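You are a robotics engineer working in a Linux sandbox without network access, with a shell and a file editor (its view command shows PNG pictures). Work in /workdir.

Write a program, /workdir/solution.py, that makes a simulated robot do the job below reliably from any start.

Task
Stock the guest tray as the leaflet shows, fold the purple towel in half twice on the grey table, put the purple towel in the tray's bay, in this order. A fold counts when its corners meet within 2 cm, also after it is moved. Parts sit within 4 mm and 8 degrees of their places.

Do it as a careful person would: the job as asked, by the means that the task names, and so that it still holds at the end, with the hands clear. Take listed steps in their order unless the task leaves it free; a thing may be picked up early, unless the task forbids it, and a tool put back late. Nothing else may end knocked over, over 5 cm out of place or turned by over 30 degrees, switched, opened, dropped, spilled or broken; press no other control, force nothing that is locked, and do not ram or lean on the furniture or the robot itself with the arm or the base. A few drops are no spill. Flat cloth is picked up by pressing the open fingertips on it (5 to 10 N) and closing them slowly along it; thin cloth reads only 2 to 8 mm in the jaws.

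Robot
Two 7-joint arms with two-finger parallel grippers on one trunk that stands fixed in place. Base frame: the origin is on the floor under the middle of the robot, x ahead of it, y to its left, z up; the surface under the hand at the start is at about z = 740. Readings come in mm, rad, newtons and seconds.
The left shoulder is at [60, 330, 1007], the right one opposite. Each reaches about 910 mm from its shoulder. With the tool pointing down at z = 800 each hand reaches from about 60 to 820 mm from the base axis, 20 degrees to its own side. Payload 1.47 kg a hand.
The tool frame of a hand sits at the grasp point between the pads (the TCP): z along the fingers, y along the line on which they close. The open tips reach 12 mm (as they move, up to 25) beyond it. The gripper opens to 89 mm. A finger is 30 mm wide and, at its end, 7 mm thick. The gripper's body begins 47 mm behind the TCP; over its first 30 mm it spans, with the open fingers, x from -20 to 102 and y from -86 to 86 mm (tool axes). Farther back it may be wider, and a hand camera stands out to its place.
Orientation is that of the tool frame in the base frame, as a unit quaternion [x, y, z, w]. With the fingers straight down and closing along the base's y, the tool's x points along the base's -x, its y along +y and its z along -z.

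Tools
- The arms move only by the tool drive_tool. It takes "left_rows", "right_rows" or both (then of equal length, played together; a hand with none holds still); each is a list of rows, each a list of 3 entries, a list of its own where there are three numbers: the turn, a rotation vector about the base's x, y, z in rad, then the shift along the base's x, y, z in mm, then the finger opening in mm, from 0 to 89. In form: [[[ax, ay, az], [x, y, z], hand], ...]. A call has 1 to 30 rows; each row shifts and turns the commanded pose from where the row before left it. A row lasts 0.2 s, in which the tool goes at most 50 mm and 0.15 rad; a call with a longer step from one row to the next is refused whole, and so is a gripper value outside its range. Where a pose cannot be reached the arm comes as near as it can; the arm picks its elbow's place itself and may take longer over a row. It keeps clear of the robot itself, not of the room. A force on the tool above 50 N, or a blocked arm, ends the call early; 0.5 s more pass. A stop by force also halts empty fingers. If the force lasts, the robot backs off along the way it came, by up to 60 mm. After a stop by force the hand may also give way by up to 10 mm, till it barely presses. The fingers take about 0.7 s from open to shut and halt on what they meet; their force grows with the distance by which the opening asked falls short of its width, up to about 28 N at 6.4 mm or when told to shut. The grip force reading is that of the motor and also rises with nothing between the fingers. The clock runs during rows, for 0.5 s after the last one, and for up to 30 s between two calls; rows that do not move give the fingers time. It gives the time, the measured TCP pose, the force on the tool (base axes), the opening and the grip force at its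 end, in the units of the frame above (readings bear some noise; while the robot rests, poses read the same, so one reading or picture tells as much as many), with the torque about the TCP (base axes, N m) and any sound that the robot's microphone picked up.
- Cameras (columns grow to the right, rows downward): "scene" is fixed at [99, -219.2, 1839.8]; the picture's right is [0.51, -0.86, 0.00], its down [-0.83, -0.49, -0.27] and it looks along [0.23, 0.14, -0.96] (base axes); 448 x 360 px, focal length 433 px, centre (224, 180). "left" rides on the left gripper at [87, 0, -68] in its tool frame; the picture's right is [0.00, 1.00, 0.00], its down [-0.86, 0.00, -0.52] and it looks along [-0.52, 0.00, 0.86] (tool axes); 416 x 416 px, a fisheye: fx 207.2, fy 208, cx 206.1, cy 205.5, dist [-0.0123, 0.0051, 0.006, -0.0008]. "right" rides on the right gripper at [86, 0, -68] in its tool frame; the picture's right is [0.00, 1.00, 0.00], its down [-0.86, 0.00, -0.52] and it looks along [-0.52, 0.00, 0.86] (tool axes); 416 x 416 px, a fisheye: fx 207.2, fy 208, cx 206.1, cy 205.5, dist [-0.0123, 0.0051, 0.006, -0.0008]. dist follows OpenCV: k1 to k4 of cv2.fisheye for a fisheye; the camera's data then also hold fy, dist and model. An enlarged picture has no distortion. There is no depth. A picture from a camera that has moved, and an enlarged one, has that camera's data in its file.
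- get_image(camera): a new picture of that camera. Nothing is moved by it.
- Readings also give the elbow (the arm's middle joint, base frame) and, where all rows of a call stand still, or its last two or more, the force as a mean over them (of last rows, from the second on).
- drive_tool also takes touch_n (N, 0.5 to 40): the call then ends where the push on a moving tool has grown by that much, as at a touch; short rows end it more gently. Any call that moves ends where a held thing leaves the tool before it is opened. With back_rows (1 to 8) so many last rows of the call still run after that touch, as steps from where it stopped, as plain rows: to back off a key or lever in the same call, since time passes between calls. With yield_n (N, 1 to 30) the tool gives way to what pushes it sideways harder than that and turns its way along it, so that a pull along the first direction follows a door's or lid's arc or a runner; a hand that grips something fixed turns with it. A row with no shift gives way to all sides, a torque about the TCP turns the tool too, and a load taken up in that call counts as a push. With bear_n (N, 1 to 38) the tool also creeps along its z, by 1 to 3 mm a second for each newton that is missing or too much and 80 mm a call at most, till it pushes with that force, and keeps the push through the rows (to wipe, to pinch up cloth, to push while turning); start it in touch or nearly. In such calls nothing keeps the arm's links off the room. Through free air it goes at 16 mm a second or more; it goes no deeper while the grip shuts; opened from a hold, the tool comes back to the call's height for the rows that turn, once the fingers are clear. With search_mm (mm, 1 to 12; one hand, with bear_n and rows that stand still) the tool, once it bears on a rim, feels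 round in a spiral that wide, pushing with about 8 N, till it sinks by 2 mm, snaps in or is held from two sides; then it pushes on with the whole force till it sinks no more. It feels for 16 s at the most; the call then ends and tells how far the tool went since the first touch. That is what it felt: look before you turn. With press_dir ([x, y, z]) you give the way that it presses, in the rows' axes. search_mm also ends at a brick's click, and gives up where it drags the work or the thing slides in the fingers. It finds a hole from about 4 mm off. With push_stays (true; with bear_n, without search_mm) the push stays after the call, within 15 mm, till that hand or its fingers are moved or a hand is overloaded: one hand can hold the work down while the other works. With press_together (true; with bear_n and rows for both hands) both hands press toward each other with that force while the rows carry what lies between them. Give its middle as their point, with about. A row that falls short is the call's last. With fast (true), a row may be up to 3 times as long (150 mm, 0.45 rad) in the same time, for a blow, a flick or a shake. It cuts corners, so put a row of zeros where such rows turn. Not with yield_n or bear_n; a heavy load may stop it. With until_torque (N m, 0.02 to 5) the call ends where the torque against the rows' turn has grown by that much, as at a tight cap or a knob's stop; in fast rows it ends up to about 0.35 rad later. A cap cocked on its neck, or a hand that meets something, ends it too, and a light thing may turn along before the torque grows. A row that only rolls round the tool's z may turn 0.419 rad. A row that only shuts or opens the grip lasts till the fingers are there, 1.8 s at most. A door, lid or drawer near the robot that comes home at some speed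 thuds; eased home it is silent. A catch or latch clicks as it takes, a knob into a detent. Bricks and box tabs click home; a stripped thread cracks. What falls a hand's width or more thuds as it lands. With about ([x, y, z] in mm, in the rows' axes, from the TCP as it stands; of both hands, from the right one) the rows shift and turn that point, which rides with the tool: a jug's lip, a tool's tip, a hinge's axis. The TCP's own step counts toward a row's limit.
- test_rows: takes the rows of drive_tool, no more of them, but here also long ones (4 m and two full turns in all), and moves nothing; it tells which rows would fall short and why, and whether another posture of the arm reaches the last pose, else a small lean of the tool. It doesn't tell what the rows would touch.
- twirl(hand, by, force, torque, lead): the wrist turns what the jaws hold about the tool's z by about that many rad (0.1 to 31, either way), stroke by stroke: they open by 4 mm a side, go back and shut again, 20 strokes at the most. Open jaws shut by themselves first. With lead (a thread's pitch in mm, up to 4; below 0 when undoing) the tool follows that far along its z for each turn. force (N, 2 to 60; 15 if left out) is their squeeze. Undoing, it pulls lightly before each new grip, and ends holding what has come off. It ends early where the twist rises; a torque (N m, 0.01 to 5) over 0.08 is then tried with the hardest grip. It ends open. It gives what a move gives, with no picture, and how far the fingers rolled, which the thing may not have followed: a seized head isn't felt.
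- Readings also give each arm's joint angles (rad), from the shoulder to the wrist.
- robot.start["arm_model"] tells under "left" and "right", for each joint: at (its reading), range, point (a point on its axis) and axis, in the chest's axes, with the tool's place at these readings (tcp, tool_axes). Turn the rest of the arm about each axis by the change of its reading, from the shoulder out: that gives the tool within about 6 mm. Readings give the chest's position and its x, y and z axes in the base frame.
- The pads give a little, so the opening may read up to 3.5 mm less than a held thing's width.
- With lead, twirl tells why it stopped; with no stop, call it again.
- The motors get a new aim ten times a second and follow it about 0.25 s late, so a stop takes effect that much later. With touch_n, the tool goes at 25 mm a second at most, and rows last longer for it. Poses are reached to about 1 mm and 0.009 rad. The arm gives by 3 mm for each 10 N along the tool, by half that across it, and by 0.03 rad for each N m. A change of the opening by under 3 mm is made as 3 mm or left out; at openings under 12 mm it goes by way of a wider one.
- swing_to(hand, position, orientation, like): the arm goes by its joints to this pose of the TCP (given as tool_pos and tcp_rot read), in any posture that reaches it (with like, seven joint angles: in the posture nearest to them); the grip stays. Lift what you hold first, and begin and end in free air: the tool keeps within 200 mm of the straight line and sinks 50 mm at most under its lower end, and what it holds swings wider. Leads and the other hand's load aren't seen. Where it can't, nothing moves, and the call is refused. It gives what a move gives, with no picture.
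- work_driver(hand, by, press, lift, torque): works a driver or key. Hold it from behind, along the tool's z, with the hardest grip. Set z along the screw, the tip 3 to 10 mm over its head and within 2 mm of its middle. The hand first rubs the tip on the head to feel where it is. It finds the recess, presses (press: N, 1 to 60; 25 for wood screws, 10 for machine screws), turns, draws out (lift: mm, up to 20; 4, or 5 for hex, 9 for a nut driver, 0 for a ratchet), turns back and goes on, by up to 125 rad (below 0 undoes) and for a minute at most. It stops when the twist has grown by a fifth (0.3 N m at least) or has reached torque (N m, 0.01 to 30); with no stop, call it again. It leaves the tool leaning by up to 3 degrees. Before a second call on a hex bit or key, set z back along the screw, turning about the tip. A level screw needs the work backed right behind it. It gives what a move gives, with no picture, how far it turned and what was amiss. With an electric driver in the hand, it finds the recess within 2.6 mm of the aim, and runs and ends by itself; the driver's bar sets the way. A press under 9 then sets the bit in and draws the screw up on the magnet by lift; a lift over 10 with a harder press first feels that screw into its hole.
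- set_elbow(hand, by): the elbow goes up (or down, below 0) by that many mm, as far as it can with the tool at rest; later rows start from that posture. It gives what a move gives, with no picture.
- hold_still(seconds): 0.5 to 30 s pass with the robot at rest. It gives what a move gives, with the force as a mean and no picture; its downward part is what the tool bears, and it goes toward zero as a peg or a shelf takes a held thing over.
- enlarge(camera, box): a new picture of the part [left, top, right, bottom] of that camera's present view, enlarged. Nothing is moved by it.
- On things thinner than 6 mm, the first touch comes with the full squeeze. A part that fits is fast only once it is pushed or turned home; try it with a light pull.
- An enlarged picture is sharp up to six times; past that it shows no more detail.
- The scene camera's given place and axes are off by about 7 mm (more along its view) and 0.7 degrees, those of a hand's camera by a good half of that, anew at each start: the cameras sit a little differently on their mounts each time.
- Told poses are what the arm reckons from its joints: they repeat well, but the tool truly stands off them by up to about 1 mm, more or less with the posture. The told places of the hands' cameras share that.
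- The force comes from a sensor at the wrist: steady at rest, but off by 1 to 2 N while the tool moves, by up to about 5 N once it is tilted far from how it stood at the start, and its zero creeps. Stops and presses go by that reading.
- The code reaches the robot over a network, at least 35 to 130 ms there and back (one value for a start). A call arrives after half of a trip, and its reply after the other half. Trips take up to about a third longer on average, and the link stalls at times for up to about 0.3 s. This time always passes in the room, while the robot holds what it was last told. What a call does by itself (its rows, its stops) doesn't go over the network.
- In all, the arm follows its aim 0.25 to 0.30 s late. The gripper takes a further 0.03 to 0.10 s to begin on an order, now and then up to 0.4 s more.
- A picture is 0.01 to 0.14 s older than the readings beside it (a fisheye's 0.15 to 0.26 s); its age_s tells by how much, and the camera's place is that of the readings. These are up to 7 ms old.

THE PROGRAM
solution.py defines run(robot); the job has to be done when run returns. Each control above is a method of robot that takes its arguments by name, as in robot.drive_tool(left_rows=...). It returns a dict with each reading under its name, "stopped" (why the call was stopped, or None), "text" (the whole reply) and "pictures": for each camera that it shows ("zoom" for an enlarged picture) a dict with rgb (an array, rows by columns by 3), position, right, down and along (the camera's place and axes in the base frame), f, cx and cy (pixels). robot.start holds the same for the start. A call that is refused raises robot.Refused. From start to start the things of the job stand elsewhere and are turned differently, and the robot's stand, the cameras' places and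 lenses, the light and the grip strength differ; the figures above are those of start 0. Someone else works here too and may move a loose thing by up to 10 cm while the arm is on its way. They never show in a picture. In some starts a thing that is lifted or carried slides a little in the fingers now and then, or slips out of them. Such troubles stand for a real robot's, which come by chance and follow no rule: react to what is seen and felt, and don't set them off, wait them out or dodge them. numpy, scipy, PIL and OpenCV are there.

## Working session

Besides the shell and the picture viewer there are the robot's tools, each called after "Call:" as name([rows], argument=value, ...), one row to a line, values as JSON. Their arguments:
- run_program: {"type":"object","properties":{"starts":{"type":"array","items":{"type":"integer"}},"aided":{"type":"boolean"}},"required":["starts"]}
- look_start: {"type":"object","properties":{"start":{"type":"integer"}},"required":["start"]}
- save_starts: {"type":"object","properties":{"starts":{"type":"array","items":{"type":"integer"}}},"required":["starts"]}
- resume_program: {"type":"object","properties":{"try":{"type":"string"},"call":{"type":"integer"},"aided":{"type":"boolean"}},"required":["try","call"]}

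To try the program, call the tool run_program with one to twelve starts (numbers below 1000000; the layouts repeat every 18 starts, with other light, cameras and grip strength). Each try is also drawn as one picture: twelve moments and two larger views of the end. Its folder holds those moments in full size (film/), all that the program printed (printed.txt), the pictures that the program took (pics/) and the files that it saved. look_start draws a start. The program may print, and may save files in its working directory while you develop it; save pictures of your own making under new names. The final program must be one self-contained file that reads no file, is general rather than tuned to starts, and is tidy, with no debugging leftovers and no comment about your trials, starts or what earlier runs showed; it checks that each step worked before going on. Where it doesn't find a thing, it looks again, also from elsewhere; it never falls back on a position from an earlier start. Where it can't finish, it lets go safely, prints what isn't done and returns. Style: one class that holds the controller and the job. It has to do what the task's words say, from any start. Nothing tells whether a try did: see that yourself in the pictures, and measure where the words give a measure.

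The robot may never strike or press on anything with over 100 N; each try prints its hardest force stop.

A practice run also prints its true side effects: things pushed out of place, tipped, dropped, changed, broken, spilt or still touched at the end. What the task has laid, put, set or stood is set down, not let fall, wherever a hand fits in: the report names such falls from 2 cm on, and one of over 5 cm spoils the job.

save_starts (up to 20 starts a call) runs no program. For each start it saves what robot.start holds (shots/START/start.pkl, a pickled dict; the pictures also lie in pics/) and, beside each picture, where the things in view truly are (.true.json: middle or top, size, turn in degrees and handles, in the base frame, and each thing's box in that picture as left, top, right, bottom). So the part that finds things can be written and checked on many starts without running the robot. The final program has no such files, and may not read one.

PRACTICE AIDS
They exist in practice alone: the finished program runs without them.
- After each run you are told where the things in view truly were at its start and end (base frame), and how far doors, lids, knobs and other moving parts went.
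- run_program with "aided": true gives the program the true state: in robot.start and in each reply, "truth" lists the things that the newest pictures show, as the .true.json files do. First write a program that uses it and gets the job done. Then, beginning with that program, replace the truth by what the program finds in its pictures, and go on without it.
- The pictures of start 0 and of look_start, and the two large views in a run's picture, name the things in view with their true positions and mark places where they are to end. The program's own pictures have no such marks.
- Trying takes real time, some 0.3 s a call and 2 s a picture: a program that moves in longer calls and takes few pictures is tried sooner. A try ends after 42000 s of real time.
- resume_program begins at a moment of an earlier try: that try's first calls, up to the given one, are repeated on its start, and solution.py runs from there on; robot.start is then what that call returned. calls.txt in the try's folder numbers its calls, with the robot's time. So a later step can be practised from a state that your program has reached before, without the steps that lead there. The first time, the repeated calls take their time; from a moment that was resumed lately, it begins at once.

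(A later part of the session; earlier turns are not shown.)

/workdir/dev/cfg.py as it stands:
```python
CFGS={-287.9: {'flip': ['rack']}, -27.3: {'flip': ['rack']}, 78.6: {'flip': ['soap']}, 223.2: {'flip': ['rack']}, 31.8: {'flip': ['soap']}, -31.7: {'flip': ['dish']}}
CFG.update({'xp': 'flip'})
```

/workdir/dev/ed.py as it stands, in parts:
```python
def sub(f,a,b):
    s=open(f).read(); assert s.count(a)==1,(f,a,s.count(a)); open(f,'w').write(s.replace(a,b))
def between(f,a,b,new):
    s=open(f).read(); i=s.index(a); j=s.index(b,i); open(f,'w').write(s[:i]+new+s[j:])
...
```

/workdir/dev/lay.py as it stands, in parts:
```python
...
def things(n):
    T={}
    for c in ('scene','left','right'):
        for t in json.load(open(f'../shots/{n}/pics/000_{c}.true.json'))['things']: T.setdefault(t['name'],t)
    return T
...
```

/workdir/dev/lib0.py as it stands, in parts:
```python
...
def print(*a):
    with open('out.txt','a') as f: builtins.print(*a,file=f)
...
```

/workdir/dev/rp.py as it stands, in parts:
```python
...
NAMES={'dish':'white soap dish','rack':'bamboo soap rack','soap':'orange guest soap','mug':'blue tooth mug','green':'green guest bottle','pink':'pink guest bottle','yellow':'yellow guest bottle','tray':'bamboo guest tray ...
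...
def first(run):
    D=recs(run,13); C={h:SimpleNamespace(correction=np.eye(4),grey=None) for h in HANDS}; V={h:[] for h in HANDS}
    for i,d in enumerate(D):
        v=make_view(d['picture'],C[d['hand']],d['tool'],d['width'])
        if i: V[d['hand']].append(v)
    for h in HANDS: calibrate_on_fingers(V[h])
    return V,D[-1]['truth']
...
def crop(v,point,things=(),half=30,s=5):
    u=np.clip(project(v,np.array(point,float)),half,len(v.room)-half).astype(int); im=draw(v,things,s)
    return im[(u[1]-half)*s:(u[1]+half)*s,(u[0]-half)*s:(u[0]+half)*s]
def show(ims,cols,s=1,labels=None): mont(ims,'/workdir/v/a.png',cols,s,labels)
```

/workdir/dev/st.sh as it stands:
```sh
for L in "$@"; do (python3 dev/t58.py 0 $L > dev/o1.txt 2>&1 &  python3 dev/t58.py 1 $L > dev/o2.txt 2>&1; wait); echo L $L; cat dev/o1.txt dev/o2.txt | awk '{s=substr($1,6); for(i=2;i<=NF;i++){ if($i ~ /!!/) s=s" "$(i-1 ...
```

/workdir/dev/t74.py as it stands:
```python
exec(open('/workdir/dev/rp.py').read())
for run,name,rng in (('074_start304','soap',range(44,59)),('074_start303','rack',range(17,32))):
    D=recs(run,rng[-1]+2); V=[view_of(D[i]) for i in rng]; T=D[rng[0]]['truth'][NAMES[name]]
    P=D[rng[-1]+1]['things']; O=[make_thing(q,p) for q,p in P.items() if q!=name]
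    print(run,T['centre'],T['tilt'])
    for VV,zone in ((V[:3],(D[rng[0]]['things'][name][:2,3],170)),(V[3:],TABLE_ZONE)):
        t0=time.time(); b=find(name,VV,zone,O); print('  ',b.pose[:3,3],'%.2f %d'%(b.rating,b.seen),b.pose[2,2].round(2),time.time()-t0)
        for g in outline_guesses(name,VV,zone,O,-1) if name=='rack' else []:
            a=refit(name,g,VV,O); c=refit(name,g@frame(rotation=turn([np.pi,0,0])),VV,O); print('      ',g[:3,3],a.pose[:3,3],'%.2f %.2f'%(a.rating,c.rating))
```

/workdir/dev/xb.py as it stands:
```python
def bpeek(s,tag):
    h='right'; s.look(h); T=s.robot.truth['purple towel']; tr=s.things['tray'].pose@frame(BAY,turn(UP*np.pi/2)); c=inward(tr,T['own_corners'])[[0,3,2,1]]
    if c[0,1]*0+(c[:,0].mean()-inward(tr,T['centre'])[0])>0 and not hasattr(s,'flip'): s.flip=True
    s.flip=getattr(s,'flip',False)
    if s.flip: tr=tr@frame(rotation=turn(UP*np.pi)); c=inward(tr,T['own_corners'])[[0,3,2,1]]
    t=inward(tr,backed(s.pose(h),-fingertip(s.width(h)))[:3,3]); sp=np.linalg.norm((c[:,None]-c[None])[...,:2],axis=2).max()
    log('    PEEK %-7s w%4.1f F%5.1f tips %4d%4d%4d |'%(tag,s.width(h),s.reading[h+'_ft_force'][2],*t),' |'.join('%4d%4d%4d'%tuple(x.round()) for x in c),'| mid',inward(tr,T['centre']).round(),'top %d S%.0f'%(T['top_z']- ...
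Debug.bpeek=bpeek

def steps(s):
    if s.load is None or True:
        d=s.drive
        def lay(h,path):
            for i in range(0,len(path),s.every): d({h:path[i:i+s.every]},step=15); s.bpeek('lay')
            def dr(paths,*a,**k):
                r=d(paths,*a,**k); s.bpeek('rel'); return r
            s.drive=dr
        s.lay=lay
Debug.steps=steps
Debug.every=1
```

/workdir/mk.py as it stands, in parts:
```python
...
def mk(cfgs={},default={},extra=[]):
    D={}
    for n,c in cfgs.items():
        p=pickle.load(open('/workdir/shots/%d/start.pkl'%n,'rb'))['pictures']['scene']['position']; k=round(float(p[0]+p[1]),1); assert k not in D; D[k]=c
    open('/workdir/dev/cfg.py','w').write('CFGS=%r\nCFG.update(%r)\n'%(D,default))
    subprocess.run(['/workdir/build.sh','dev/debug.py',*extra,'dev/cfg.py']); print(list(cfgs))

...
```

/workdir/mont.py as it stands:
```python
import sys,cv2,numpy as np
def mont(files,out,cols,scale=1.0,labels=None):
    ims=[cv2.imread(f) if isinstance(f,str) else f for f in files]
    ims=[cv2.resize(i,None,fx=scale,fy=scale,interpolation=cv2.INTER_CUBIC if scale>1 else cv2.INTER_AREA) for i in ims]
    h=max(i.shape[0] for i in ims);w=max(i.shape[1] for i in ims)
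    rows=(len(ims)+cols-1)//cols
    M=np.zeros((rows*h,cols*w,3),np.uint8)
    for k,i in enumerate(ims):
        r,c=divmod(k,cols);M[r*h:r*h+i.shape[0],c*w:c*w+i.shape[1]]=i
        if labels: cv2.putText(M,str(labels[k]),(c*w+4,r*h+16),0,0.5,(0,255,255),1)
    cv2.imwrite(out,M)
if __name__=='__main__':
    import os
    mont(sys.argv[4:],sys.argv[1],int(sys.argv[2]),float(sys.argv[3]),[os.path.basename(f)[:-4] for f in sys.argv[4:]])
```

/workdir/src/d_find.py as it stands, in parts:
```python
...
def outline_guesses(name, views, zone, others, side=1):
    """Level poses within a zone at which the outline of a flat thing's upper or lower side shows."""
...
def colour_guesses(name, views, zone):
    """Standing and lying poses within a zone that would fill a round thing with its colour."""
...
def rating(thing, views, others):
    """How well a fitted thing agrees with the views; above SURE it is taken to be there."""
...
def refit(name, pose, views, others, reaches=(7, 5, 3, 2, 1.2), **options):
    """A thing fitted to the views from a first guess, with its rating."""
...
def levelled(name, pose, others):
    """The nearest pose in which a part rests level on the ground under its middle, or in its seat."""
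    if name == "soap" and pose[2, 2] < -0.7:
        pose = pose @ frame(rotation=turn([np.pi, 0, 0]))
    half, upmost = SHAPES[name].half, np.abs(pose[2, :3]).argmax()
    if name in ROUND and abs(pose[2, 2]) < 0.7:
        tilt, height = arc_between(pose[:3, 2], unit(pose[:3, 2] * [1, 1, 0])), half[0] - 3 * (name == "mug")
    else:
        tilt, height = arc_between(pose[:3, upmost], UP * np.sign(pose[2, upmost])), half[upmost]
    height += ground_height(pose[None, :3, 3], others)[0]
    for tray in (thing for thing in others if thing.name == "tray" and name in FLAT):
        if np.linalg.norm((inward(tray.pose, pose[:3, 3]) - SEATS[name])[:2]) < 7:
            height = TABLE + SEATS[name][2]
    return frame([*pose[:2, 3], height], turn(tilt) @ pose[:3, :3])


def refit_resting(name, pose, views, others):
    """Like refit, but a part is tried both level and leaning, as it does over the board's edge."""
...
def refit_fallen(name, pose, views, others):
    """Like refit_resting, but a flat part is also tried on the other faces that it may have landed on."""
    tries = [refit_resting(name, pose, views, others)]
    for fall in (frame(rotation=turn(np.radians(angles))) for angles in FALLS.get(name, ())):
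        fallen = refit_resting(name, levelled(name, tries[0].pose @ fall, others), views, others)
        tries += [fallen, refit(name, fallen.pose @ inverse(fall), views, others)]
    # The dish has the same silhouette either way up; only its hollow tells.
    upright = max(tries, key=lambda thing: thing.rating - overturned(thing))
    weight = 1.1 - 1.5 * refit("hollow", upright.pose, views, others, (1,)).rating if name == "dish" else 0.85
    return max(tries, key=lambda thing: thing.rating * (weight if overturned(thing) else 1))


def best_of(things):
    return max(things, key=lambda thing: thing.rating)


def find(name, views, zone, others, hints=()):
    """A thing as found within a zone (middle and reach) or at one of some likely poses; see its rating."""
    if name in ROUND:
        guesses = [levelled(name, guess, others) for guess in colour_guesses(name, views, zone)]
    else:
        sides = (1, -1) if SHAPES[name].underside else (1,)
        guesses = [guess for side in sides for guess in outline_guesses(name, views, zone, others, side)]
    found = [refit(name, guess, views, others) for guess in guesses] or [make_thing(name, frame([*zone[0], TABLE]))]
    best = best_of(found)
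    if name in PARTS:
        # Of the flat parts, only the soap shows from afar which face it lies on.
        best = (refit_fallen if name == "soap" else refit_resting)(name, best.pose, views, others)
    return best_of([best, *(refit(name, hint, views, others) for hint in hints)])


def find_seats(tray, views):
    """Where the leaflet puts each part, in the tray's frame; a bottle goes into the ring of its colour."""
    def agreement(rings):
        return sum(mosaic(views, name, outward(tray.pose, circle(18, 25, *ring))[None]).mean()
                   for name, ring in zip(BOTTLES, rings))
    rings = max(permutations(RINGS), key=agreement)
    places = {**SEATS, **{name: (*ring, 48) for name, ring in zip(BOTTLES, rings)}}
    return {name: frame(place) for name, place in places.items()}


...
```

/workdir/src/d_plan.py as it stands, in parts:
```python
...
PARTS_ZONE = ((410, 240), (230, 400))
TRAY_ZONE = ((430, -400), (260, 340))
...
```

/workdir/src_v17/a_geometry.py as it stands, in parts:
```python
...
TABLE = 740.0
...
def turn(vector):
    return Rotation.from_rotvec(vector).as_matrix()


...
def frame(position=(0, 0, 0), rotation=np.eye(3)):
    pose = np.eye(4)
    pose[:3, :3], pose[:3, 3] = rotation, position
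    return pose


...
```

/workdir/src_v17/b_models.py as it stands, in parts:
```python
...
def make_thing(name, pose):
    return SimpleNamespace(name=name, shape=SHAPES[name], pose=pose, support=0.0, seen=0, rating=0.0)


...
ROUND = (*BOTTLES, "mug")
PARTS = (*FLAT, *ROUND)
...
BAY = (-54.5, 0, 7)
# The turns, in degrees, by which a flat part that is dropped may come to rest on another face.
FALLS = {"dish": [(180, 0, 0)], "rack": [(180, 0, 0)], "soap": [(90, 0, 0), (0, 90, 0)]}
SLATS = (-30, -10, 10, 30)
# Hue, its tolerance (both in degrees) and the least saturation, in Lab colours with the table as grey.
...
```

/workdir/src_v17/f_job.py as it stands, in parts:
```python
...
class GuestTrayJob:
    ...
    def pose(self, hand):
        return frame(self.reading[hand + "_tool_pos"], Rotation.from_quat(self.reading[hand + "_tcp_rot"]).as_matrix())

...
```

```bash
cd /workdir && python3 - <<'EOF'
exec(open('/workdir/dev/ed.py').read())
between(D,'def find(name','def find_seats','''def find(name, views, zone, others, hints=()):
    """A thing as found within a zone (middle and reach) or at one of some likely poses; see its rating."""
    if name in ROUND:
        guesses = [levelled(name, guess, others) for guess in colour_guesses(name, views, zone)]
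    else:
        guesses = outline_guesses(name, views, zone, others)
    if name == "rack":
        guesses += outline_guesses(name, views, zone, others, -1)
    if name == "soap":
        guesses += [levelled(name, guess @ fall, others) for guess in guesses for fall in FALLS[name]]
    found = [refit(name, guess, views, others) for guess in guesses] or [make_thing(name, frame([*zone[0], TABLE]))]
    best = refit_resting(name, best_of(found).pose, views, others) if name in PARTS else best_of(found)
    return best_of([best, *(refit(name, hint, views, others) for hint in hints)])


''')
sub(D,'''    for fall in (frame(rotation=turn(np.radians(angles))) for angles in FALLS.get(name, ())):
''','''    for fall in FALLS.get(name, ()):
''')
sub(B,'''# The turns, in degrees, by which a flat part that is dropped may come to rest on another face.
FALLS = {"dish": [(180, 0, 0)], "rack": [(180, 0, 0)], "soap": [(90, 0, 0), (0, 90, 0)]}
''','''# The turns by which a flat part that is dropped may come to rest on another face.
FLIP = frame(rotation=turn([np.pi, 0, 0]))
FALLS = {"dish": [FLIP], "rack": [FLIP], "soap": [frame(rotation=turn(np.pi / 2 * axis)) for axis in np.eye(3)[:2]]}
''')
sub(D,'''        pose = pose @ frame(rotation=turn([np.pi, 0, 0]))
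''','''        pose = pose @ FLIP
''')
EOF
cat dev/ed.py; python3 dev/t74.py | grep -v '^       '; grep -n "def find" -A14 src/d_find.py | sed -n 1,20p; cat dev/t58.py; time bash dev/st.sh 0
```

```text
def sub(f,a,b):
    s=open(f).read(); assert s.count(a)==1,(f,a,s.count(a)); open(f,'w').write(s.replace(a,b))
def between(f,a,b,new):
    s=open(f).read(); i=s.index(a); j=s.index(b,i); open(f,'w').write(s[:i]+new+s[j:])
A,B,C,D,P,E,F=['/workdir/src/'+n+'.py' for n in 'a_geometry b_models c_vision d_find d_plan e_cloth f_job'.split()]
074_start304 [529.0, 163.0, 760.0] 90
   [528.13 164.26 759.99] 0.70 221 0.04 1.2824866771697998
   [528.73 162.85 760.  ] 0.72 412 0.0 4.278345823287964
074_start303 [468.0, -1.0, 750.0] 180
   [468.55  -0.47 747.99] 0.46 432 1.0 1.6505999565124512
   [468.46  -0.66 748.72] 0.42 822 1.0 6.022382736206055
243:def find(name, views, zone, others, hints=()):
244-    """A thing as found within a zone (middle and reach) or at one of some likely poses; see its rating."""
245-    if name in ROUND:
246-        guesses = [levelled(name, guess, others) for guess in colour_guesses(name, views, zone)]
247-    else:
248-        guesses = outline_guesses(name, views, zone, others)
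249-    if name == "rack":
250-        guesses += outline_guesses(name, views, zone, others, -1)
251-    if name == "soap":
252-        guesses += [levelled(name, guess @ fall, others) for guess in guesses for fall in FALLS[name]]
253-    found = [refit(name, guess, views, others) for guess in guesses] or [make_thing(name, frame([*zone[0], TABLE]))]
254-    best = refit_resting(name, best_of(found).pose, views, others) if name in PARTS else best_of(found)
255-    return best_of([best, *(refit(name, hint, views, others) for hint in hints)])
256-
257-
258:def find_seats(tray, views):
259-    """Where the leaflet puts each part, in the tray's frame; a bottle goes into the ring of its colour."""
260-    def agreement(rings):
261-        return sum(mosaic(views, name, outward(tray.pose, circle(18, 25, *ring))[None]).mean()
262-                   for name, ring in zip(BOTTLES, rings))
exec(open('/workdir/dev/rp.py').read())
WALL={6:468,1:516,0:614,5:614,7:614,8:614,3:662,13:662,15:662}
level=float(sys.argv[2]); runs=sys.argv[3:] or ['067_start%d'%n for n in range(72,84)]+['068_start%d'%n for n in(84,85,86,87,88,251)]
for run in runs[int(sys.argv[1])::2]:
    D=recs(run,13); C={h:SimpleNamespace(correction=np.eye(4),grey=None) for h in HANDS}; V={h:[] for h in HANDS}; T=D[-1]['truth']; rng=np.random.default_rng(0)
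    for i,d in enumerate(D):
        p=dict(d['picture'])
        if level:
            g=level/d['grey'].mean(); x=np.asarray(p['rgb'])*g
            p['rgb']=np.clip(x+rng.normal(0,2.5*(g<1),x.shape),0,255).astype('u1')
        v=make_view(p,C[d['hand']],d['tool'],d['width'])
        if i: V[d['hand']].append(v)
    for h in HANDS: calibrate_on_fingers(V[h])
    ev=V['left']+V['right']; things={}; out=run[4:]; w=find_walls(V['left']).pose[1,3]-WALL.get(int(run.split('start')[1])%18,565)
    for name in ("tray", *ROUND, "soap", "dish", "rack", "board"):
        hand,zone=("right",TRAY_ZONE) if name=="tray" else ("left",PARTS_ZONE)
        f=find(name,V[hand],zone,list(things.values())); things[name]=f; e=np.linalg.norm((f.pose[:3,3]-T[NAMES[name]]['centre'])[:2])
        out+=' %s %.2f%s'%(name[:2],f.rating,'!!%d'%e if e>4.5 else '')
        if name=='tray': things['leaflet']=find_leaflet(ev,f)
    tw=find_towel(ev,6); S=find_seats(things['tray'],V['right'])
    print(out,'| wall %d brink %d leaf %d towel %s cam %s'%(w,find_brink(ev)-T['grey table']['top'][0]+415,things['leaflet'].pose[0,3]-T['guest tray leaflet']['centre'][0]+96.5,np.abs(tw.corners-T['purple towel']['own_corners'])[:,:2].max().round() if tw else None,[int(C[h].correction[0,3]!=0) for h in HANDS]),[RINGS.index(tuple(S[n][:2,3])) for n in BOTTLES],flush=True)
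L 0
72 w2 l0 t8.0 | 74 w3 l0 t2.0 | 76 w-1 l-1 t7.0 | 78 ye 0.69!!5 w-4 l-7 t5.0 | 80 w2 l12 t11.0 | 82 w3 l9 t7.0 | 84 w-1 l6 t6.0 | 86 w-1 l9 t6.0 | 88 w-1 l6 t9.0 | 73 w-4 l0 t4.0 | 75 w2 l6 t8.0 | 77 w2 l8 t12.0 | 79 w2 l-5 t7.0 | 81 w-1 l-3 t7.0 | 83 w-1 l10 t12.0 | 85 gr 0.55!!5 w6 l10 t8.0 | 87 di 0.51!!4 w2 l10 t7.0 | 251 w-1 l4 t4.0 | 
real	1m36.594s
user	3m4.396s
sys	0m4.058s
```

```bash
cd /workdir && sed -i "s/'!!%d'%e if e>4.5 else '')/'!!%d'%e if e>4.5 else '!!OVER' if overturned(f) else '')/" dev/t58.py && R=$(ls -d runs/070_start* runs/071_start* runs/073_start* | sed 's#runs/##' | tr '\n' ' ') && time bash dev/st.sh "0 $R" 2>&1 | tail -1 && bash dev/st.sh 70 235
```

```text
109 w0 l8 t5.0 | 111 w2 l2 t7.0 | 113 w-2 l12 t11.0 | 116 w2 l8 t7.0 | 304 w-1 l2 t5.0 | 88 w-1 l6 t7.0 | 126 bo 0.28!!4 w2 l0 t7.0 | 131 w-2 l12 t12.0 | 133 w2 l-1 t7.0 | 136 w-1 l5 t4.0 | 139 w2 l10 t8.0 | 141 w6 l6 t9.0 | 300 w-1 l2 t4.0 | 302 w3 l5 t2.0 | 305 so 0.32!!6 w3 l4 t6.0 | 110 so 0.32!!6 w3 l-3 t5.0 | 112 w-1 l-1 t6.0 | 114 w-4 l-3 t5.0 | 119 w-1 l6 t12.0 | 307 w0 l-3 t6.0 | 99 w-1 l0 t6.0 | 130 w-1 l-1 t8.0 | 132 w-4 l-3 t4.0 | 135 w-1 l0 t7.0 | 138 w3 l2 t3.0 | 140 w-1 l5 t3.0 | 215 w3 l4 t5.0 | 301 w2 l6 t9.0 | 303 di 0.51!!5 w2 l6 t7.0 | 306 bo 0.53!!6 w2 l0 t5.0 | 
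L 70
72 w2 l0 t8.0 | 74 w-1 l4 t3.0 | 76 w-1 l2 t7.0 | 78 ye 0.68!!5 w-4 l-7 t4.0 | 80 w2 l16 t11.0 | 82 w3 l13 t7.0 | 84 w-1 l14 t5.0 | 86 w-1 l5 t6.0 | 88 w-1 l10 t9.0 | 73 w-4 l0 t5.0 | 75 w2 l6 t8.0 | 77 w2 l8 t12.0 | 79 w2 l-5 t7.0 | 81 w-1 l-3 t7.0 | 83 w-1 l30 t14.0 | 85 gr 0.51!!5 w6 l10 t8.0 | 87 di 0.48!!4 w2 l18 t8.0 | 251 w-1 l4 t4.0 | 
L 235
72 w2 l-3 t8.0 | 74 w3 l-3 t2.0 | 76 w-1 l-1 t7.0 | 78 ye 0.69!!5 w-4 l-55 t5.0 | 80 w2 l60 t10.0 | 82 w3 l61 t7.0 | 84 w-1 l58 t6.0 | 86 w-1 l57 t6.0 | 88 w-1 l2 t9.0 | 73 w0 l52 t6.0 | 75 w2 l50 t8.0 | 77 w2 l32 t12.0 | 79 w2 l42 t7.0 | 81 w-1 l56 t7.0 | 83 w3 l22 t12.0 | 85 gr 0.55!!5 w6 l42 t8.0 | 87 di 0.51!!4 w2 l26 t7.0 | 251 w-1 l60 t4.0 | 
real	2m23.184s
user	4m36.933s
sys	0m4.899s
```

```bash
cd /workdir && grep -h "pic12 soap" runs/070_start110/out.txt runs/073_start305/out.txt; cat > dev/t75.py <<'EOF'
exec(open('/workdir/dev/rp.py').read())
ims=[]
for run in('070_start110','073_start305'):
    V,T=first(run); things={}
    for name in ("tray", *ROUND, "soap"):
        hand,zone=("right",TRAY_ZONE) if name=="tray" else ("left",PARTS_ZONE)
        O=list(things.values()); things[name]=f=find(name,V[hand],zone,O)
    print(run,f.pose[:3,3],f.rating,f.pose[2,2],T[NAMES['soap']]['centre'],T[NAMES['soap']]['tilt'])
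    for g in outline_guesses('soap',V['left'],zone,O)[:3]:
        R=[refit('soap',h,V['left'],O) for h in [g]+[levelled('soap',g@q,O) for q in FALLS['soap']]]
        print(g[:3,3],[(r.pose[:3,3],round(r.rating,2),r.pose[2,2].round(2),round(refit_resting('soap',r.pose,V['left'],O).rating,2)) for r in R])
    for v in V['left'][:4]: ims.append(crop(v,f.pose[:3,3],[f],32,5))
show(ims,4)
EOF
python3 dev/t75.py
```

```text
    pic12 soap [301.9 264.8 753. ] yaw -1 r0.32 err [-6.1  2.8 -9. ] tilt 0/0 yaw 0.1
    pic12 soap [306.9 261.8 762. ] yaw -1 r0.55 err [-1.1 -0.2 -0. ] tilt 0/0 yaw -0.2
    pic12 soap [390.4 325.3 753. ] yaw 167 r0.32 err [-1.6  6.3 -9. ] tilt 0/0 yaw -1.1
    pic12 soap [390.7 319.4 763.9] yaw 168 r0.47 err [-1.3  0.4  1.9] tilt 13/0 yaw -0.4
070_start110 [301.86 264.78 753.  ] 0.31646943913270575 0.9999999999999257 [308.0, 262.0, 762.0] 0
[304. 264. 760.] [(array([304.5 , 262.88, 761.18]), np.float64(0.3), np.float64(0.99), np.float64(0.32)), (array([308.11, 261.36, 765.91]), np.float64(0.26), np.float64(0.3), np.float64(0.28)), (array([307.93, 263.34, 763.66]), np.float64(0.21), np.float64(0.26), np.float64(0.26))]
[326. 262. 760.] [(array([325.49, 262.98, 762.38]), np.float64(0.15), np.float64(1.0), np.float64(0.15)), (array([317.51, 261.73, 768.01]), np.float64(0.23), np.float64(0.38), np.float64(0.26)), (array([317.01, 263.33, 769.6 ]), np.float64(0.18), np.float64(0.13), np.float64(0.24))]
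[408. 286. 760.] [(array([406.93, 283.3 , 759.11]), np.float64(0.07), np.float64(1.0), np.float64(0.09)), (array([406.62, 289.55, 758.41]), np.float64(0.09), np.float64(-0.14), np.float64(0.1)), (array([406.37, 285.05, 770.54]), np.float64(0.08), np.float64(0.13), np.float64(0.09))]
073_start305 [390.36 325.3  753.  ] 0.3161109734188907 0.9999999999999839 [392.0, 319.0, 762.0] 0
[390. 322. 760.] [(array([391.27, 321.9 , 762.16]), np.float64(0.36), np.float64(0.99), np.float64(0.32)), (array([390.05, 320.12, 766.92]), np.float64(0.36), np.float64(-0.07), np.float64(0.37)), (array([386.45, 322.12, 772.84]), np.float64(0.13), np.float64(-0.07), np.float64(0.15))]
[412. 318. 760.] [(array([412.52, 317.08, 763.3 ]), np.float64(0.13), np.float64(0.98), np.float64(0.13)), (array([410.85, 315.83, 766.04]), np.float64(0.15), np.float64(-0.05), np.float64(0.16)), (array([405.9 , 319.2 , 773.77]), np.float64(0.19), np.float64(-0.0), np.float64(0.24))]
[476. 386. 760.] [(array([478.73, 388.99, 753.02]), np.float64(0.21), np.float64(0.99), np.float64(0.2)), (array([476.75, 385.99, 758.2 ]), np.float64(0.13), np.float64(-0.01), np.float64(0.16)), (array([475.01, 389.8 , 771.76]), np.float64(0.11), np.float64(0.12), np.float64(0.11))]
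```

```bash
cd /workdir && python3 - <<'EOF'
exec(open('/workdir/dev/ed.py').read())
sub(D,'''    if name == "rack":
        guesses += outline_guesses(name, views, zone, others, -1)
    if name == "soap":
''','''    # A part that has gone astray may lie on another face.
    if hints and name == "rack":
        guesses += outline_guesses(name, views, zone, others, -1)
    if hints and name == "soap":
''')
import mk
mk.mk({300:dict(flip=['soap']),301:dict(flip=['soap']),302:dict(flip=['soap']),303:dict(flip=['rack']),304:dict(flip=['soap']),307:dict(flip=['rack','dish']),308:dict(flip=['dish','soap']),309:dict(flip=['rack'])},dict(xp='flip'),['dev/xf.py'])
EOF
awk 'length>120' src/*.py
```

```text
2027 solution.py
[300, 301, 302, 303, 304, 307, 308, 309]
```

Call:
run_program(starts=[300,301,302,303,304,307,308,309], aided=true)

```text
start 300: the program ran to its end; ended at 466 s after 306 calls; force stops 0; side effects: none; picture: runs/075_start300/film.png
truly, at the start (base frame, mm): bamboo guest tray middle [409.0, -391.0, 752.0], turned -85.0 degrees; white soap dish middle [305.0, 396.0, 758.0], turned 70.0 degrees; bamboo soap rack middle [406.0, 278.0, 753.0], turned -92.0 degrees; orange guest soap middle [279.0, 142.0, 762.0], turned -169.0 degrees; blue tooth mug middle [399.0, 184.0, 790.0], turned -92.0 degrees; green guest bottle middle [279.0, 231.0, 790.0], turned -77.0 degrees; pink guest bottle middle [361.0, 118.0, 790.0], turned 56.0 degrees; yellow guest bottle middle [410.0, 435.0, 754.0], turned -5.0 degrees; purple towel middle [439.0, -49.0, 743.0], its own corners [[266.0, 75.0, 743.0], [266.0, -173.0, 743.0], [608.0, -169.0, 743.0], [612.0, 72.0, 749.0]], 100% lying open; grey table top [645.0, -70.0, 740.0], turned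 -90.0 degrees; tray's bay top [404.0, -337.0, 747.0], turned -85.0 degrees; toiletries board middle [357.0, 245.0, 744.0], turned -92.0 degrees; guest tray leaflet middle [710.0, -120.0, 873.0], turned -90.0 degrees
truly, at the end (base frame, mm): bamboo guest tray middle [409.0, -391.0, 752.0], turned -85.0 degrees; white soap dish middle [330.0, -486.0, 768.0], turned -84.0 degrees; bamboo soap rack middle [332.0, -487.0, 767.0], turned 95.0 degrees; orange guest soap middle [331.0, -487.0, 785.0], turned -85.0 degrees; blue tooth mug middle [399.0, 184.0, 790.0], turned -92.0 degrees; green guest bottle middle [279.0, 231.0, 790.0], turned -77.0 degrees; pink guest bottle middle [361.0, 118.0, 790.0], turned 56.0 degrees; yellow guest bottle middle [410.0, 435.0, 754.0], turned -5.0 degrees; purple towel middle [439.0, -49.0, 743.0], its own corners [[266.0, 75.0, 743.0], [266.0, -173.0, 743.0], [608.0, -169.0, 743.0], [612.0, 72.0, 749.0]], 100% lying open; grey table top [645.0, -70.0, 740.0], turned -90.0 degrees; tray's bay top [404.0, -337.0, 747.0], turned -85.0 degrees; toiletries board middle [357.0, 245.0, 744.0], turned -92.0 degrees; guest tray leaflet middle [710.0, -120.0, 873.0], turned -90.0 degrees

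start 301: the program ran to its end; ended at 411 s after 279 calls; force stops 0; side effects: none; picture: runs/075_start301/film.png
truly, at the start (base frame, mm): bamboo guest tray middle [399.0, -321.0, 752.0], turned 96.0 degrees; white soap dish middle [332.0, 475.0, 758.0], turned 3.0 degrees; bamboo soap rack middle [429.0, 415.0, 753.0], turned -178.0 degrees; orange guest soap middle [266.0, 398.0, 761.0], turned 0.0 degrees; blue tooth mug middle [406.0, 307.0, 790.0], turned -87.0 degrees; green guest bottle middle [488.0, 526.0, 754.0], turned 99.0 degrees; pink guest bottle middle [326.0, 275.0, 790.0], turned 137.0 degrees; yellow guest bottle middle [289.0, 220.0, 790.0], turned 34.0 degrees; purple towel middle [451.0, 50.0, 744.0], its own corners [[276.0, 173.0, 743.0], [279.0, -75.0, 743.0], [617.0, -68.0, 757.0], [618.0, 173.0, 760.0]], 100% lying open; grey table top [645.0, 30.0, 740.0], turned -90.0 degrees; tray's bay top [405.0, -375.0, 747.0], turned 96.0 degrees; toiletries board middle [357.0, 364.0, 744.0], turned -87.0 degrees; guest tray leaflet middle [710.0, -20.0, 873.0], turned -90.0 degrees
truly, at the end (base frame, mm): bamboo guest tray middle [399.0, -321.0, 752.0], turned 96.0 degrees; white soap dish middle [474.0, -225.0, 768.0], turned -84.0 degrees; bamboo soap rack middle [474.0, -225.0, 767.0], turned 96.0 degrees; orange guest soap middle [474.0, -226.0, 785.0], turned 96.0 degrees; blue tooth mug middle [406.0, 307.0, 790.0], turned -87.0 degrees; green guest bottle middle [488.0, 526.0, 754.0], turned 99.0 degrees; pink guest bottle middle [326.0, 275.0, 790.0], turned 137.0 degrees; yellow guest bottle middle [289.0, 220.0, 790.0], turned 34.0 degrees; purple towel middle [451.0, 50.0, 744.0], its own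 corners [[276.0, 172.0, 743.0], [279.0, -75.0, 743.0], [617.0, -68.0, 757.0], [618.0, 173.0, 760.0]], 99% lying open; grey table top [645.0, 30.0, 740.0], turned -90.0 degrees; tray's bay top [405.0, -375.0, 747.0], turned 96.0 degrees; toiletries board middle [357.0, 364.0, 744.0], turned -87.0 degrees

start 302: the program ran to its end; ended at 486 s after 328 calls; force stops 0; side effects: none; picture: runs/075_start302/film.png
truly, at the start (base frame, mm): bamboo guest tray middle [429.0, -344.0, 752.0], turned -104.0 degrees; white soap dish middle [301.0, 403.0, 758.0], turned -65.0 degrees; bamboo soap rack middle [439.0, 322.0, 750.0], turned -93.0 degrees; orange guest soap middle [351.0, 281.0, 762.0], turned 32.0 degrees; blue tooth mug middle [395.0, 200.0, 790.0], turned -90.0 degrees; green guest bottle middle [335.0, 204.0, 790.0], turned -14.0 degrees; pink guest bottle middle [381.0, 125.0, 790.0], turned -70.0 degrees; yellow guest bottle middle [482.0, 122.0, 754.0], turned 90.0 degrees; purple towel middle [438.0, -35.0, 743.0], its own corners [[271.0, 98.0, 743.0], [259.0, -150.0, 743.0], [602.0, -163.0, 743.0], [616.0, 77.0, 753.0]], 100% lying open; grey table top [645.0, -70.0, 740.0], turned -90.0 degrees; tray's bay top [442.0, -291.0, 747.0], turned -104.0 degrees; toiletries board middle [350.0, 260.0, 744.0], turned -90.0 degrees; guest tray leaflet middle [711.0, -104.0, 873.0], turned -90.0 degrees
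truly, at the end (base frame, mm): bamboo guest tray middle [429.0, -344.0, 752.0], turned -104.0 degrees; white soap dish middle [324.0, -408.0, 768.0], turned 77.0 degrees; bamboo soap rack middle [326.0, -408.0, 767.0], turned 76.0 degrees; orange guest soap middle [327.0, -408.0, 785.0], turned 77.0 degrees; blue tooth mug middle [395.0, 200.0, 790.0], turned -90.0 degrees; green guest bottle middle [335.0, 204.0, 790.0], turned -14.0 degrees; pink guest bottle middle [381.0, 125.0, 790.0], turned -70.0 degrees; yellow guest bottle middle [482.0, 122.0, 754.0], turned 90.0 degrees; purple towel middle [438.0, -35.0, 743.0], its own corners [[271.0, 97.0, 743.0], [259.0, -150.0, 743.0], [602.0, -163.0, 743.0], [616.0, 77.0, 753.0]], 100% lying open; grey table top [645.0, -70.0, 740.0], turned -90.0 degrees; tray's bay top [442.0, -291.0, 747.0], turned -104.0 degrees; toiletries board middle [350.0, 260.0, 744.0], turned -90.0 degrees

start 303: the program ran to its end; ended at 435 s after 312 calls; force stops 0; side effects: none; picture: runs/075_start303/film.png
truly, at the start (base frame, mm): bamboo guest tray middle [405.0, -239.0, 752.0], turned -104.0 degrees; white soap dish middle [342.0, 504.0, 758.0], turned -149.0 degrees; bamboo soap rack middle [441.0, 434.0, 753.0], turned -74.0 degrees; orange guest soap middle [316.0, 405.0, 762.0], turned -2.0 degrees; blue tooth mug middle [387.0, 331.0, 790.0], turned 90.0 degrees; green guest bottle middle [324.0, 317.0, 790.0], turned -95.0 degrees; pink guest bottle middle [283.0, 254.0, 790.0], turned 4.0 degrees; yellow guest bottle middle [379.0, 185.0, 754.0], turned 177.0 degrees; purple towel middle [446.0, 14.0, 746.0], its own corners [[268.0, 132.0, 743.0], [287.0, -113.0, 756.0], [614.0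, -101.0, 753.0], [613.0, 140.0, 753.0]], 97% lying open; grey table top [645.0, 30.0, 740.0], turned -90.0 degrees; tray's bay top [418.0, -187.0, 747.0], turned -104.0 degrees; guest tray leaflet middle [710.0, -20.0, 873.0], turned -90.0 degrees; toiletries board middle [360.0, 378.0, 744.0], turned -92.0 degrees
truly, at the end (base frame, mm): bamboo guest tray middle [405.0, -239.0, 752.0], turned -104.0 degrees; white soap dish middle [301.0, -303.0, 768.0], turned 76.0 degrees; bamboo soap rack middle [303.0, -304.0, 767.0], turned 76.0 degrees; orange guest soap middle [302.0, -303.0, 785.0], turned -104.0 degrees; blue tooth mug middle [387.0, 331.0, 790.0], turned 90.0 degrees; green guest bottle middle [324.0, 317.0, 790.0], turned -95.0 degrees; pink guest bottle middle [283.0, 254.0, 790.0], turned 4.0 degrees; yellow guest bottle middle [379.0, 185.0, 754.0], turned 177.0 degrees; purple towel middle [446.0, 15.0, 746.0], its own corners [[268.0, 132.0, 743.0], [287.0, -112.0, 757.0], [614.0, -101.0, 753.0], [613.0, 140.0, 752.0]], 97% lying open; grey table top [645.0, 30.0, 740.0], turned -90.0 degrees; tray's bay top [418.0, -187.0, 747.0], turned -104.0 degrees; toiletries board middle [360.0, 379.0, 744.0], turned -92.0 degrees

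start 304: the program ran to its end; ended at 375 s after 251 calls; force stops 0; side effects: none; picture: runs/075_start304/film.png
truly, at the start (base frame, mm): bamboo guest tray middle [412.0, -402.0, 752.0], turned 116.0 degrees; white soap dish middle [299.0, 392.0, 758.0], turned -138.0 degrees; bamboo soap rack middle [440.0, 284.0, 753.0], turned -28.0 degrees; orange guest soap middle [304.0, 282.0, 762.0], turned -100.0 degrees; blue tooth mug middle [427.0, 402.0, 790.0], turned -121.0 degrees; green guest bottle middle [289.0, 112.0, 790.0], turned -73.0 degrees; pink guest bottle middle [342.0, 199.0, 790.0], turned 121.0 degrees; yellow guest bottle middle [395.0, 113.0, 790.0], turned -45.0 degrees; purple towel middle [443.0, -35.0, 743.0], its own corners [[274.0, 96.0, 743.0], [265.0, -152.0, 743.0], [607.0, -162.0, 743.0], [617.0, 79.0, 758.0]], 100% lying open; grey table top [645.0, -70.0, 740.0], turned -90.0 degrees; tray's bay top [436.0, -451.0, 747.0], turned 116.0 degrees; guest tray leaflet middle [710.0, -120.0, 873.0], turned -90.0 degrees; toiletries board middle [372.0, 258.0, 744.0], turned -90.0 degrees
truly, at the end (base frame, mm): bamboo guest tray middle [412.0, -402.0, 752.0], turned 116.0 degrees; white soap dish middle [450.0, -286.0, 768.0], turned 116.0 degrees; bamboo soap rack middle [450.0, -285.0, 767.0], turned -64.0 degrees; orange guest soap middle [450.0, -286.0, 785.0], turned 116.0 degrees; blue tooth mug middle [427.0, 402.0, 790.0], turned -121.0 degrees; green guest bottle middle [289.0, 112.0, 790.0], turned -73.0 degrees; pink guest bottle middle [342.0, 199.0, 790.0], turned 121.0 degrees; yellow guest bottle middle [395.0, 113.0, 790.0], turned -45.0 degrees; purple towel middle [443.0, -35.0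, 743.0], its own corners [[274.0, 96.0, 743.0], [265.0, -152.0, 743.0], [607.0, -162.0, 743.0], [617.0, 79.0, 758.0]], 100% lying open; grey table top [645.0, -70.0, 740.0], turned -90.0 degrees; tray's bay top [436.0, -451.0, 747.0], turned 116.0 degrees; toiletries board middle [372.0, 258.0, 744.0], turned -90.0 degrees

start 307: the program ran to its end; ended at 509 s after 334 calls; force stops 0; side effects: none; picture: runs/075_start307/film.png
truly, at the start (base frame, mm): bamboo guest tray middle [473.0, -526.0, 752.0], turned 17.0 degrees; white soap dish middle [353.0, 349.0, 758.0], turned 50.0 degrees; bamboo soap rack middle [444.0, 246.0, 753.0], turned -93.0 degrees; orange guest soap middle [375.0, 219.0, 762.0], turned -3.0 degrees; blue tooth mug middle [401.0, 136.0, 790.0], turned -139.0 degrees; green guest bottle middle [319.0, 114.0, 790.0], turned 174.0 degrees; pink guest bottle middle [359.0, 67.0, 790.0], turned 172.0 degrees; yellow guest bottle middle [480.0, 401.0, 754.0], turned -3.0 degrees; purple towel middle [492.0, -101.0, 743.0], its own corners [[322.0, 28.0, 743.0], [315.0, -219.0, 743.0], [658.0, -226.0, 743.0], [666.0, 15.0, 756.0]], 100% lying open; grey table top [695.0, -120.0, 740.0], turned -90.0 degrees; tray's bay top [421.0, -542.0, 747.0], turned 17.0 degrees; toiletries board middle [395.0, 214.0, 744.0], turned -93.0 degrees; guest tray leaflet middle [760.0, -170.0, 873.0], turned -90.0 degrees
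truly, at the end (base frame, mm): bamboo guest tray middle [473.0, -526.0, 752.0], turned 17.0 degrees; white soap dish middle [465.0, -45.0, 788.0], turned 151.0 degrees; bamboo soap rack middle [582.0, -580.0, 763.0], turned -163.0 degrees; orange guest soap middle [585.0, -581.0, 781.0], turned -162.0 degrees; blue tooth mug middle [401.0, 136.0, 790.0], turned -139.0 degrees; green guest bottle middle [319.0, 114.0, 790.0], turned 174.0 degrees; pink guest bottle middle [359.0, 67.0, 790.0], turned 172.0 degrees; yellow guest bottle middle [480.0, 401.0, 754.0], turned -3.0 degrees; purple towel middle [492.0, -101.0, 743.0], its own corners [[322.0, 28.0, 743.0], [315.0, -219.0, 743.0], [658.0, -226.0, 743.0], [666.0, 15.0, 756.0]], 100% lying open; grey table top [695.0, -120.0, 740.0], turned -90.0 degrees; tray's bay top [421.0, -542.0, 747.0], turned 17.0 degrees; toiletries board middle [395.0, 214.0, 744.0], turned -93.0 degrees

start 308: the program ran to its end; ended at 715 s after 513 calls; force stops 0; side effects: none; picture: runs/075_start308/film.png
truly, at the start (base frame, mm): bamboo guest tray middle [413.0, -373.0, 752.0], turned 180.0 degrees; white soap dish middle [303.0, 369.0, 758.0], turned 134.0 degrees; bamboo soap rack middle [401.0, 270.0, 753.0], turned -91.0 degrees; orange guest soap middle [308.0, 262.0, 762.0], turned -1.0 degrees; blue tooth mug middle [412.0, 176.0, 790.0], turned -144.0 degrees; green guest bottle middle [282.0, 205.0, 790.0], turned -107.0 degrees; pink guest bottle middle [285.0, 107.0, 790.0], turned 176.0 degrees; yellow guest bottle middle [333.0, 108.0, 790.0], turned 13.0 degrees; purple towel middle [410.0, -89.0, 743.0], its own corners [[235.0, 36.0, 743.0], [236.0, -212.0, 743.0],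 [579.0, -210.0, 743.0], [584.0, 31.0, 744.0]], 100% lying open; grey table top [645.0, -70.0, 740.0], turned -90.0 degrees; tray's bay top [468.0, -374.0, 747.0], turned 180.0 degrees; toiletries board middle [353.0, 236.0, 744.0], turned -91.0 degrees; guest tray leaflet middle [712.0, -99.0, 873.0], turned -90.0 degrees
truly, at the end (base frame, mm): bamboo guest tray middle [413.0, -373.0, 752.0], turned 180.0 degrees; white soap dish middle [510.0, 104.0, 749.0], turned -60.0 degrees; bamboo soap rack middle [328.0, -289.0, 763.0], turned 177.0 degrees; orange guest soap middle [328.0, -289.0, 781.0], turned -179.0 degrees; blue tooth mug middle [496.0, -46.0, 786.0], turned -164.0 degrees; green guest bottle middle [405.0, 1.0, 786.0], turned -134.0 degrees; pink guest bottle middle [285.0, 107.0, 790.0], turned 176.0 degrees; yellow guest bottle middle [329.0, -60.0, 786.0], turned -10.0 degrees; purple towel middle [410.0, -89.0, 743.0], its own corners [[237.0, 37.0, 743.0], [236.0, -212.0, 743.0], [579.0, -210.0, 743.0], [584.0, 32.0, 744.0]], 100% lying open; grey table top [645.0, -70.0, 740.0], turned -90.0 degrees; tray's bay top [468.0, -374.0, 747.0], turned 180.0 degrees; toiletries board middle [353.0, 236.0, 744.0], turned -91.0 degrees; guest tray leaflet middle [712.0, -99.0, 873.0], turned -90.0 degrees

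start 309: the program ran to its end; ended at 506 s after 355 calls; force stops 0; side effects: none; picture: runs/075_start309/film.png
truly, at the start (base frame, mm): bamboo guest tray middle [410.0, -400.0, 752.0], turned 61.0 degrees; white soap dish middle [412.0, 488.0, 758.0], turned 86.0 degrees; bamboo soap rack middle [403.0, 376.0, 753.0], turned -84.0 degrees; orange guest soap middle [320.0, 336.0, 762.0], turned 154.0 degrees; blue tooth mug middle [410.0, 281.0, 790.0], turned -84.0 degrees; green guest bottle middle [295.0, 434.0, 790.0], turned 158.0 degrees; pink guest bottle middle [343.0, 239.0, 790.0], turned 56.0 degrees; yellow guest bottle middle [440.0, 211.0, 790.0], turned -11.0 degrees; purple towel middle [443.0, 58.0, 744.0], its own corners [[267.0, 177.0, 751.0], [273.0, -70.0, 743.0], [614.0, -57.0, 752.0], [612.0, 184.0, 750.0]], 100% lying open; grey table top [645.0, 30.0, 740.0], turned -90.0 degrees; tray's bay top [383.0, -447.0, 747.0], turned 61.0 degrees; toiletries board middle [359.0, 336.0, 744.0], turned -84.0 degrees; guest tray leaflet middle [710.0, -20.0, 873.0], turned -90.0 degrees
truly, at the end (base frame, mm): bamboo guest tray middle [410.0, -400.0, 752.0], turned 61.0 degrees; white soap dish middle [528.0, -364.0, 768.0], turned 61.0 degrees; bamboo soap rack middle [527.0, -365.0, 767.0], turned -119.0 degrees; orange guest soap middle [527.0, -363.0, 785.0], turned 61.0 degrees; blue tooth mug middle [410.0, 281.0, 790.0], turned -84.0 degrees; green guest bottle middle [295.0, 434.0, 790.0], turned 158.0 degrees; pink guest bottle middle [343.0, 239.0, 790.0], turned 56.0 degrees; yellow guest bottle middle [440.0, 211.0, 790.0], turned -11.0 degrees; purple towel middle [443.0, 59.0, 743.0], its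 own corners [[266.0, 175.0, 751.0], [277.0, -67.0, 743.0], [610.0, -59.0, 744.0], [612.0, 184.0, 750.0]], 98% lying open; grey table top [645.0, 30.0, 740.0], turned -90.0 degrees; tray's bay top [383.0, -447.0, 747.0], turned 61.0 degrees; toiletries board middle [359.0, 336.0, 744.0], turned -84.0 degrees; guest tray leaflet middle [710.0, -20.0, 873.0], turned -90.0 degrees
```

```bash
cd /workdir; for n in 307 308; do echo "=== $n"; grep -E "FLIP|TROUBLE|END|plan |^stock|(dish) \[" runs/075_start$n/out.txt | sed -n '3,200p' | cut -c1-150 | awk 'NR<=52'; done; for n in 300 301 302 303 304 309; do echo "== $n $(grep -c 'FLIPPED' runs/075_start$n/out.txt) $(grep -A1 FLIPPED runs/075_start$n/out.txt | tail -1 | cut -c1-110)"; grep TROUBLE runs/075_start$n/out.txt | cut -c1-120; done
```

```text
=== 307
FLIPPING rack
FLIPPED rack
FLIPPING dish
   plan dish left [405. -45. 753.] cost 25.0 w56/16 lean/swivel [0.  0.8 0.  0.8]
    pic16 dish [352.5 350.  758. ] yaw 50 r0.72 err [-0.5  1.   0. ] tilt 180/0 yaw 0.5
    pic17 dish [404.4 -43.7 772.9] yaw -0 r0.66 err [-0.6  1.3  0.9] tilt 179/1 yaw -0.2
   plan dish right [465.  -45.  787.1] cost 12.4 w56/16 lean/swivel [ 0.9 -0.7  0.9 -1.1]
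    pic18 dish [406.3 -45.9 754.5] yaw -0 r0.89 err [0.3 0.1 0.5] tilt 180/0 yaw -0.5
    pic19 dish [464.2 -44.8 807.3] yaw 149 r0.64 err [ 0.2  0.2 -0.7] tilt 70/109 yaw 0.1
FLIPPED dish
  !! TROUBLE RuntimeError('the dish is not to be seen')
stock dish [t206 c132 cpu23]
   plan dish right direct cost 0.2 w56/16 lean/swivel [ 0.  -0.6  0.   0.7]
  !! TROUBLE RuntimeError('the dish is gone')
  !! TROUBLE RuntimeError('the dish is not to be seen')
  !! TROUBLE RuntimeError('the dish is not to be seen')
stock rack [t347 c227 cpu34]
   plan rack right direct cost 4.6 w44/16 lean/swivel [0.2 0.5 0.2 0.7]
stock soap [t382 c248 cpu36]
   plan soap right direct cost 1.8 w62/16 lean/swivel [ 0.   0.5  0.  -0.8]
   plan soap right direct cost 0.1 w40/16 lean/swivel [0.  0.8 0.  0.7]
   plan soap right direct cost 0.7 w40/16 lean/swivel [0.2 0.7 0.  0.7]
   plan soap right direct cost 2.8 w40/16 lean/swivel [0.3 0.8 0.  0.7]
END t509 calls 334 pics 101 cpu 45 left bulges 420 454
=== 308
FLIPPING dish
   plan dish left [405. -30. 753.] cost 26.7 w56/16 lean/swivel [ 0.  -1.   0.  -0.5]
    pic13 dish [303.7 368.7 758. ] yaw 134 r0.68 err [ 0.7 -0.3 -0. ] tilt 180/0 yaw 0.4
    pic14 dish [404.1 -27.6 773.3] yaw 105 r0.55 err [1.1 0.4 0.3] tilt 179/0 yaw 0.4
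   plan dish right [465.  -30.  787.1] cost 11.1 w56/16 lean/swivel [0.9 1.2 0.9 0.9]
    pic15 dish [403.6 -30.9 754.6] yaw 105 r0.75 err [-0.4  0.1  0.6] tilt 180/0 yaw -0.2
    pic16 dish [465.6 -31.  807.2] yaw -90 r0.61 err [-0.4 -1.   1.2] tilt 75/108 yaw 0.5
FLIPPED dish
    pic19 dish [465.7  23.8 753. ] yaw 94 r0.49 err [ 0.7  0.8 -1. ] tilt 0/178 yaw 0.7
FLIPPING soap
   plan soap left [345. -15. 757.] cost 15.9 w62/16 lean/swivel [0.  1.8 0.  1.4]
   plan soap right [360. -75. 764.] cost 16.5 w62/16 lean/swivel [ 0.9 -0.3  0.6  0.6]
FLIPPED soap
stock dish [t200 c123 cpu23]
   plan dish right direct cost 0.2 w56/16 lean/swivel [ 0.   0.9  0.  -0.2]
    pic27 dish [465.1  23.  753. ] yaw 93 r0.68 err [ 0.1  0.  -1. ] tilt 180/178 yaw 0.5
   plan dish right [495. -30. 753.] cost 25.1 w56/16 lean/swivel [0.  0.9 0.  1. ]
    pic28 dish [464.7  23.3 753.1] yaw 94 r0.71 err [-0.3  0.3 -0.9] tilt 180/178 yaw 0.6
    pic29 dish [494.9 -29.4 773.3] yaw 90 r0.67 err [-0.1  0.6  0.3] tilt 179/179 yaw 0.1
    pic32 dish [495.4 -29.8 752.7] yaw 90 r0.76 err [-0.6  0.2 -1.3] tilt 179/180 yaw -0.1
   plan dish left [510. 105. 749.] cost 25.2 w56/16 lean/swivel [ 0.  -0.9  0.  -0.6]
    pic33 dish [496.4 -28.1 754.5] yaw 90 r0.60 err [0.4 1.9 0.5] tilt 177/180 yaw 0.3
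    pic34 dish [511.3 102.8 768.3] yaw 120 r0.58 err [ 1.3 -0.2 -0.7] tilt 177/177 yaw 0.1
    pic37 dish [510.8 106.  746.8] yaw 120 r0.64 err [ 0.8  2.  -2.2] tilt 178/180 yaw -0.0
   plan mug left [495. -45. 785.] cost 4.0 w57/16 lean/swivel [0.  0.4 0.  0.4]
    pic43 dish [510.7 105.9 746.9] yaw 120 r0.63 err [ 0.7  1.9 -2.1] tilt 177/180 yaw 0.1
    pic46 dish [510.8 105.7 747. ] yaw 120 r0.63 err [ 0.8  1.7 -2. ] tilt 176/180 yaw 0.2
    pic49 dish [510.7 105.9 746.6] yaw 120 r0.65 err [ 0.7  1.9 -2.4] tilt 178/180 yaw -0.1
    pic52 dish [510.7 105.8 746.9] yaw 120 r0.63 err [ 0.7  1.8 -2.1] tilt 177/180 yaw -0.1
    pic55 dish [510.8 105.7 747.2] yaw 120 r0.63 err [ 0.8  1.7 -1.8] tilt 176/180 yaw 0.1
    pic58 dish [510.8 105.5 747.1] yaw 120 r0.62 err [ 0.8  1.5 -1.9] tilt 176/180 yaw 0.1
  !! TROUBLE RuntimeError('the dish is not in its place: no way to take it')
stock rack [t382 c269 cpu41]
   plan rack right direct cost 2.5 w44/16 lean/swivel [ 0.   0.5  0.  -0.2]
stock soap [t414 c290 cpu43]
   plan soap left [390.  210.  769.7] cost 7.3 w62/16 lean/swivel [ 0.5  2.2  0.6 -0.4]
   plan green right [405.   0. 785.] cost 4.0 w28/16 lean/swivel [0.  0.1 0.  0.1]
   plan yellow left [330. -60. 785.] cost 4.0 w28/16 lean/swivel [0.  0.4 0.  0.3]
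   plan soap right direct cost 0.3 w40/16 lean/swivel [ 0.1 -0.2  0.  -0.2]
   plan soap right direct cost 0.2 w40/16 lean/swivel [ 0.2 -0.2  0.  -0.2]
END t714 calls 513 pics 126 cpu 64 left bulges 429 456
== 300 1 search soap right [t128 c75 cpu19]
  !! TROUBLE RuntimeError('the rack is not between the fingers')
== 301 1 search soap right [t126 c75 cpu17]
== 302 1 search soap right [t126 c75 cpu19]
  !! TROUBLE RuntimeError('stopped in row 1 (right hand): the held thing left the tool; the commanded pose is now the me
== 303 1 search rack right [t122 c77 cpu17]
== 304 1 search soap right [t133 c85 cpu19]
  !! TROUBLE RuntimeError('the soap is gone')
== 309 1 search rack right [t121 c76 cpu18]
  !! TROUBLE RuntimeError('stopped in row 1 (right hand): the held thing left the tool; the commanded pose is now the me
```

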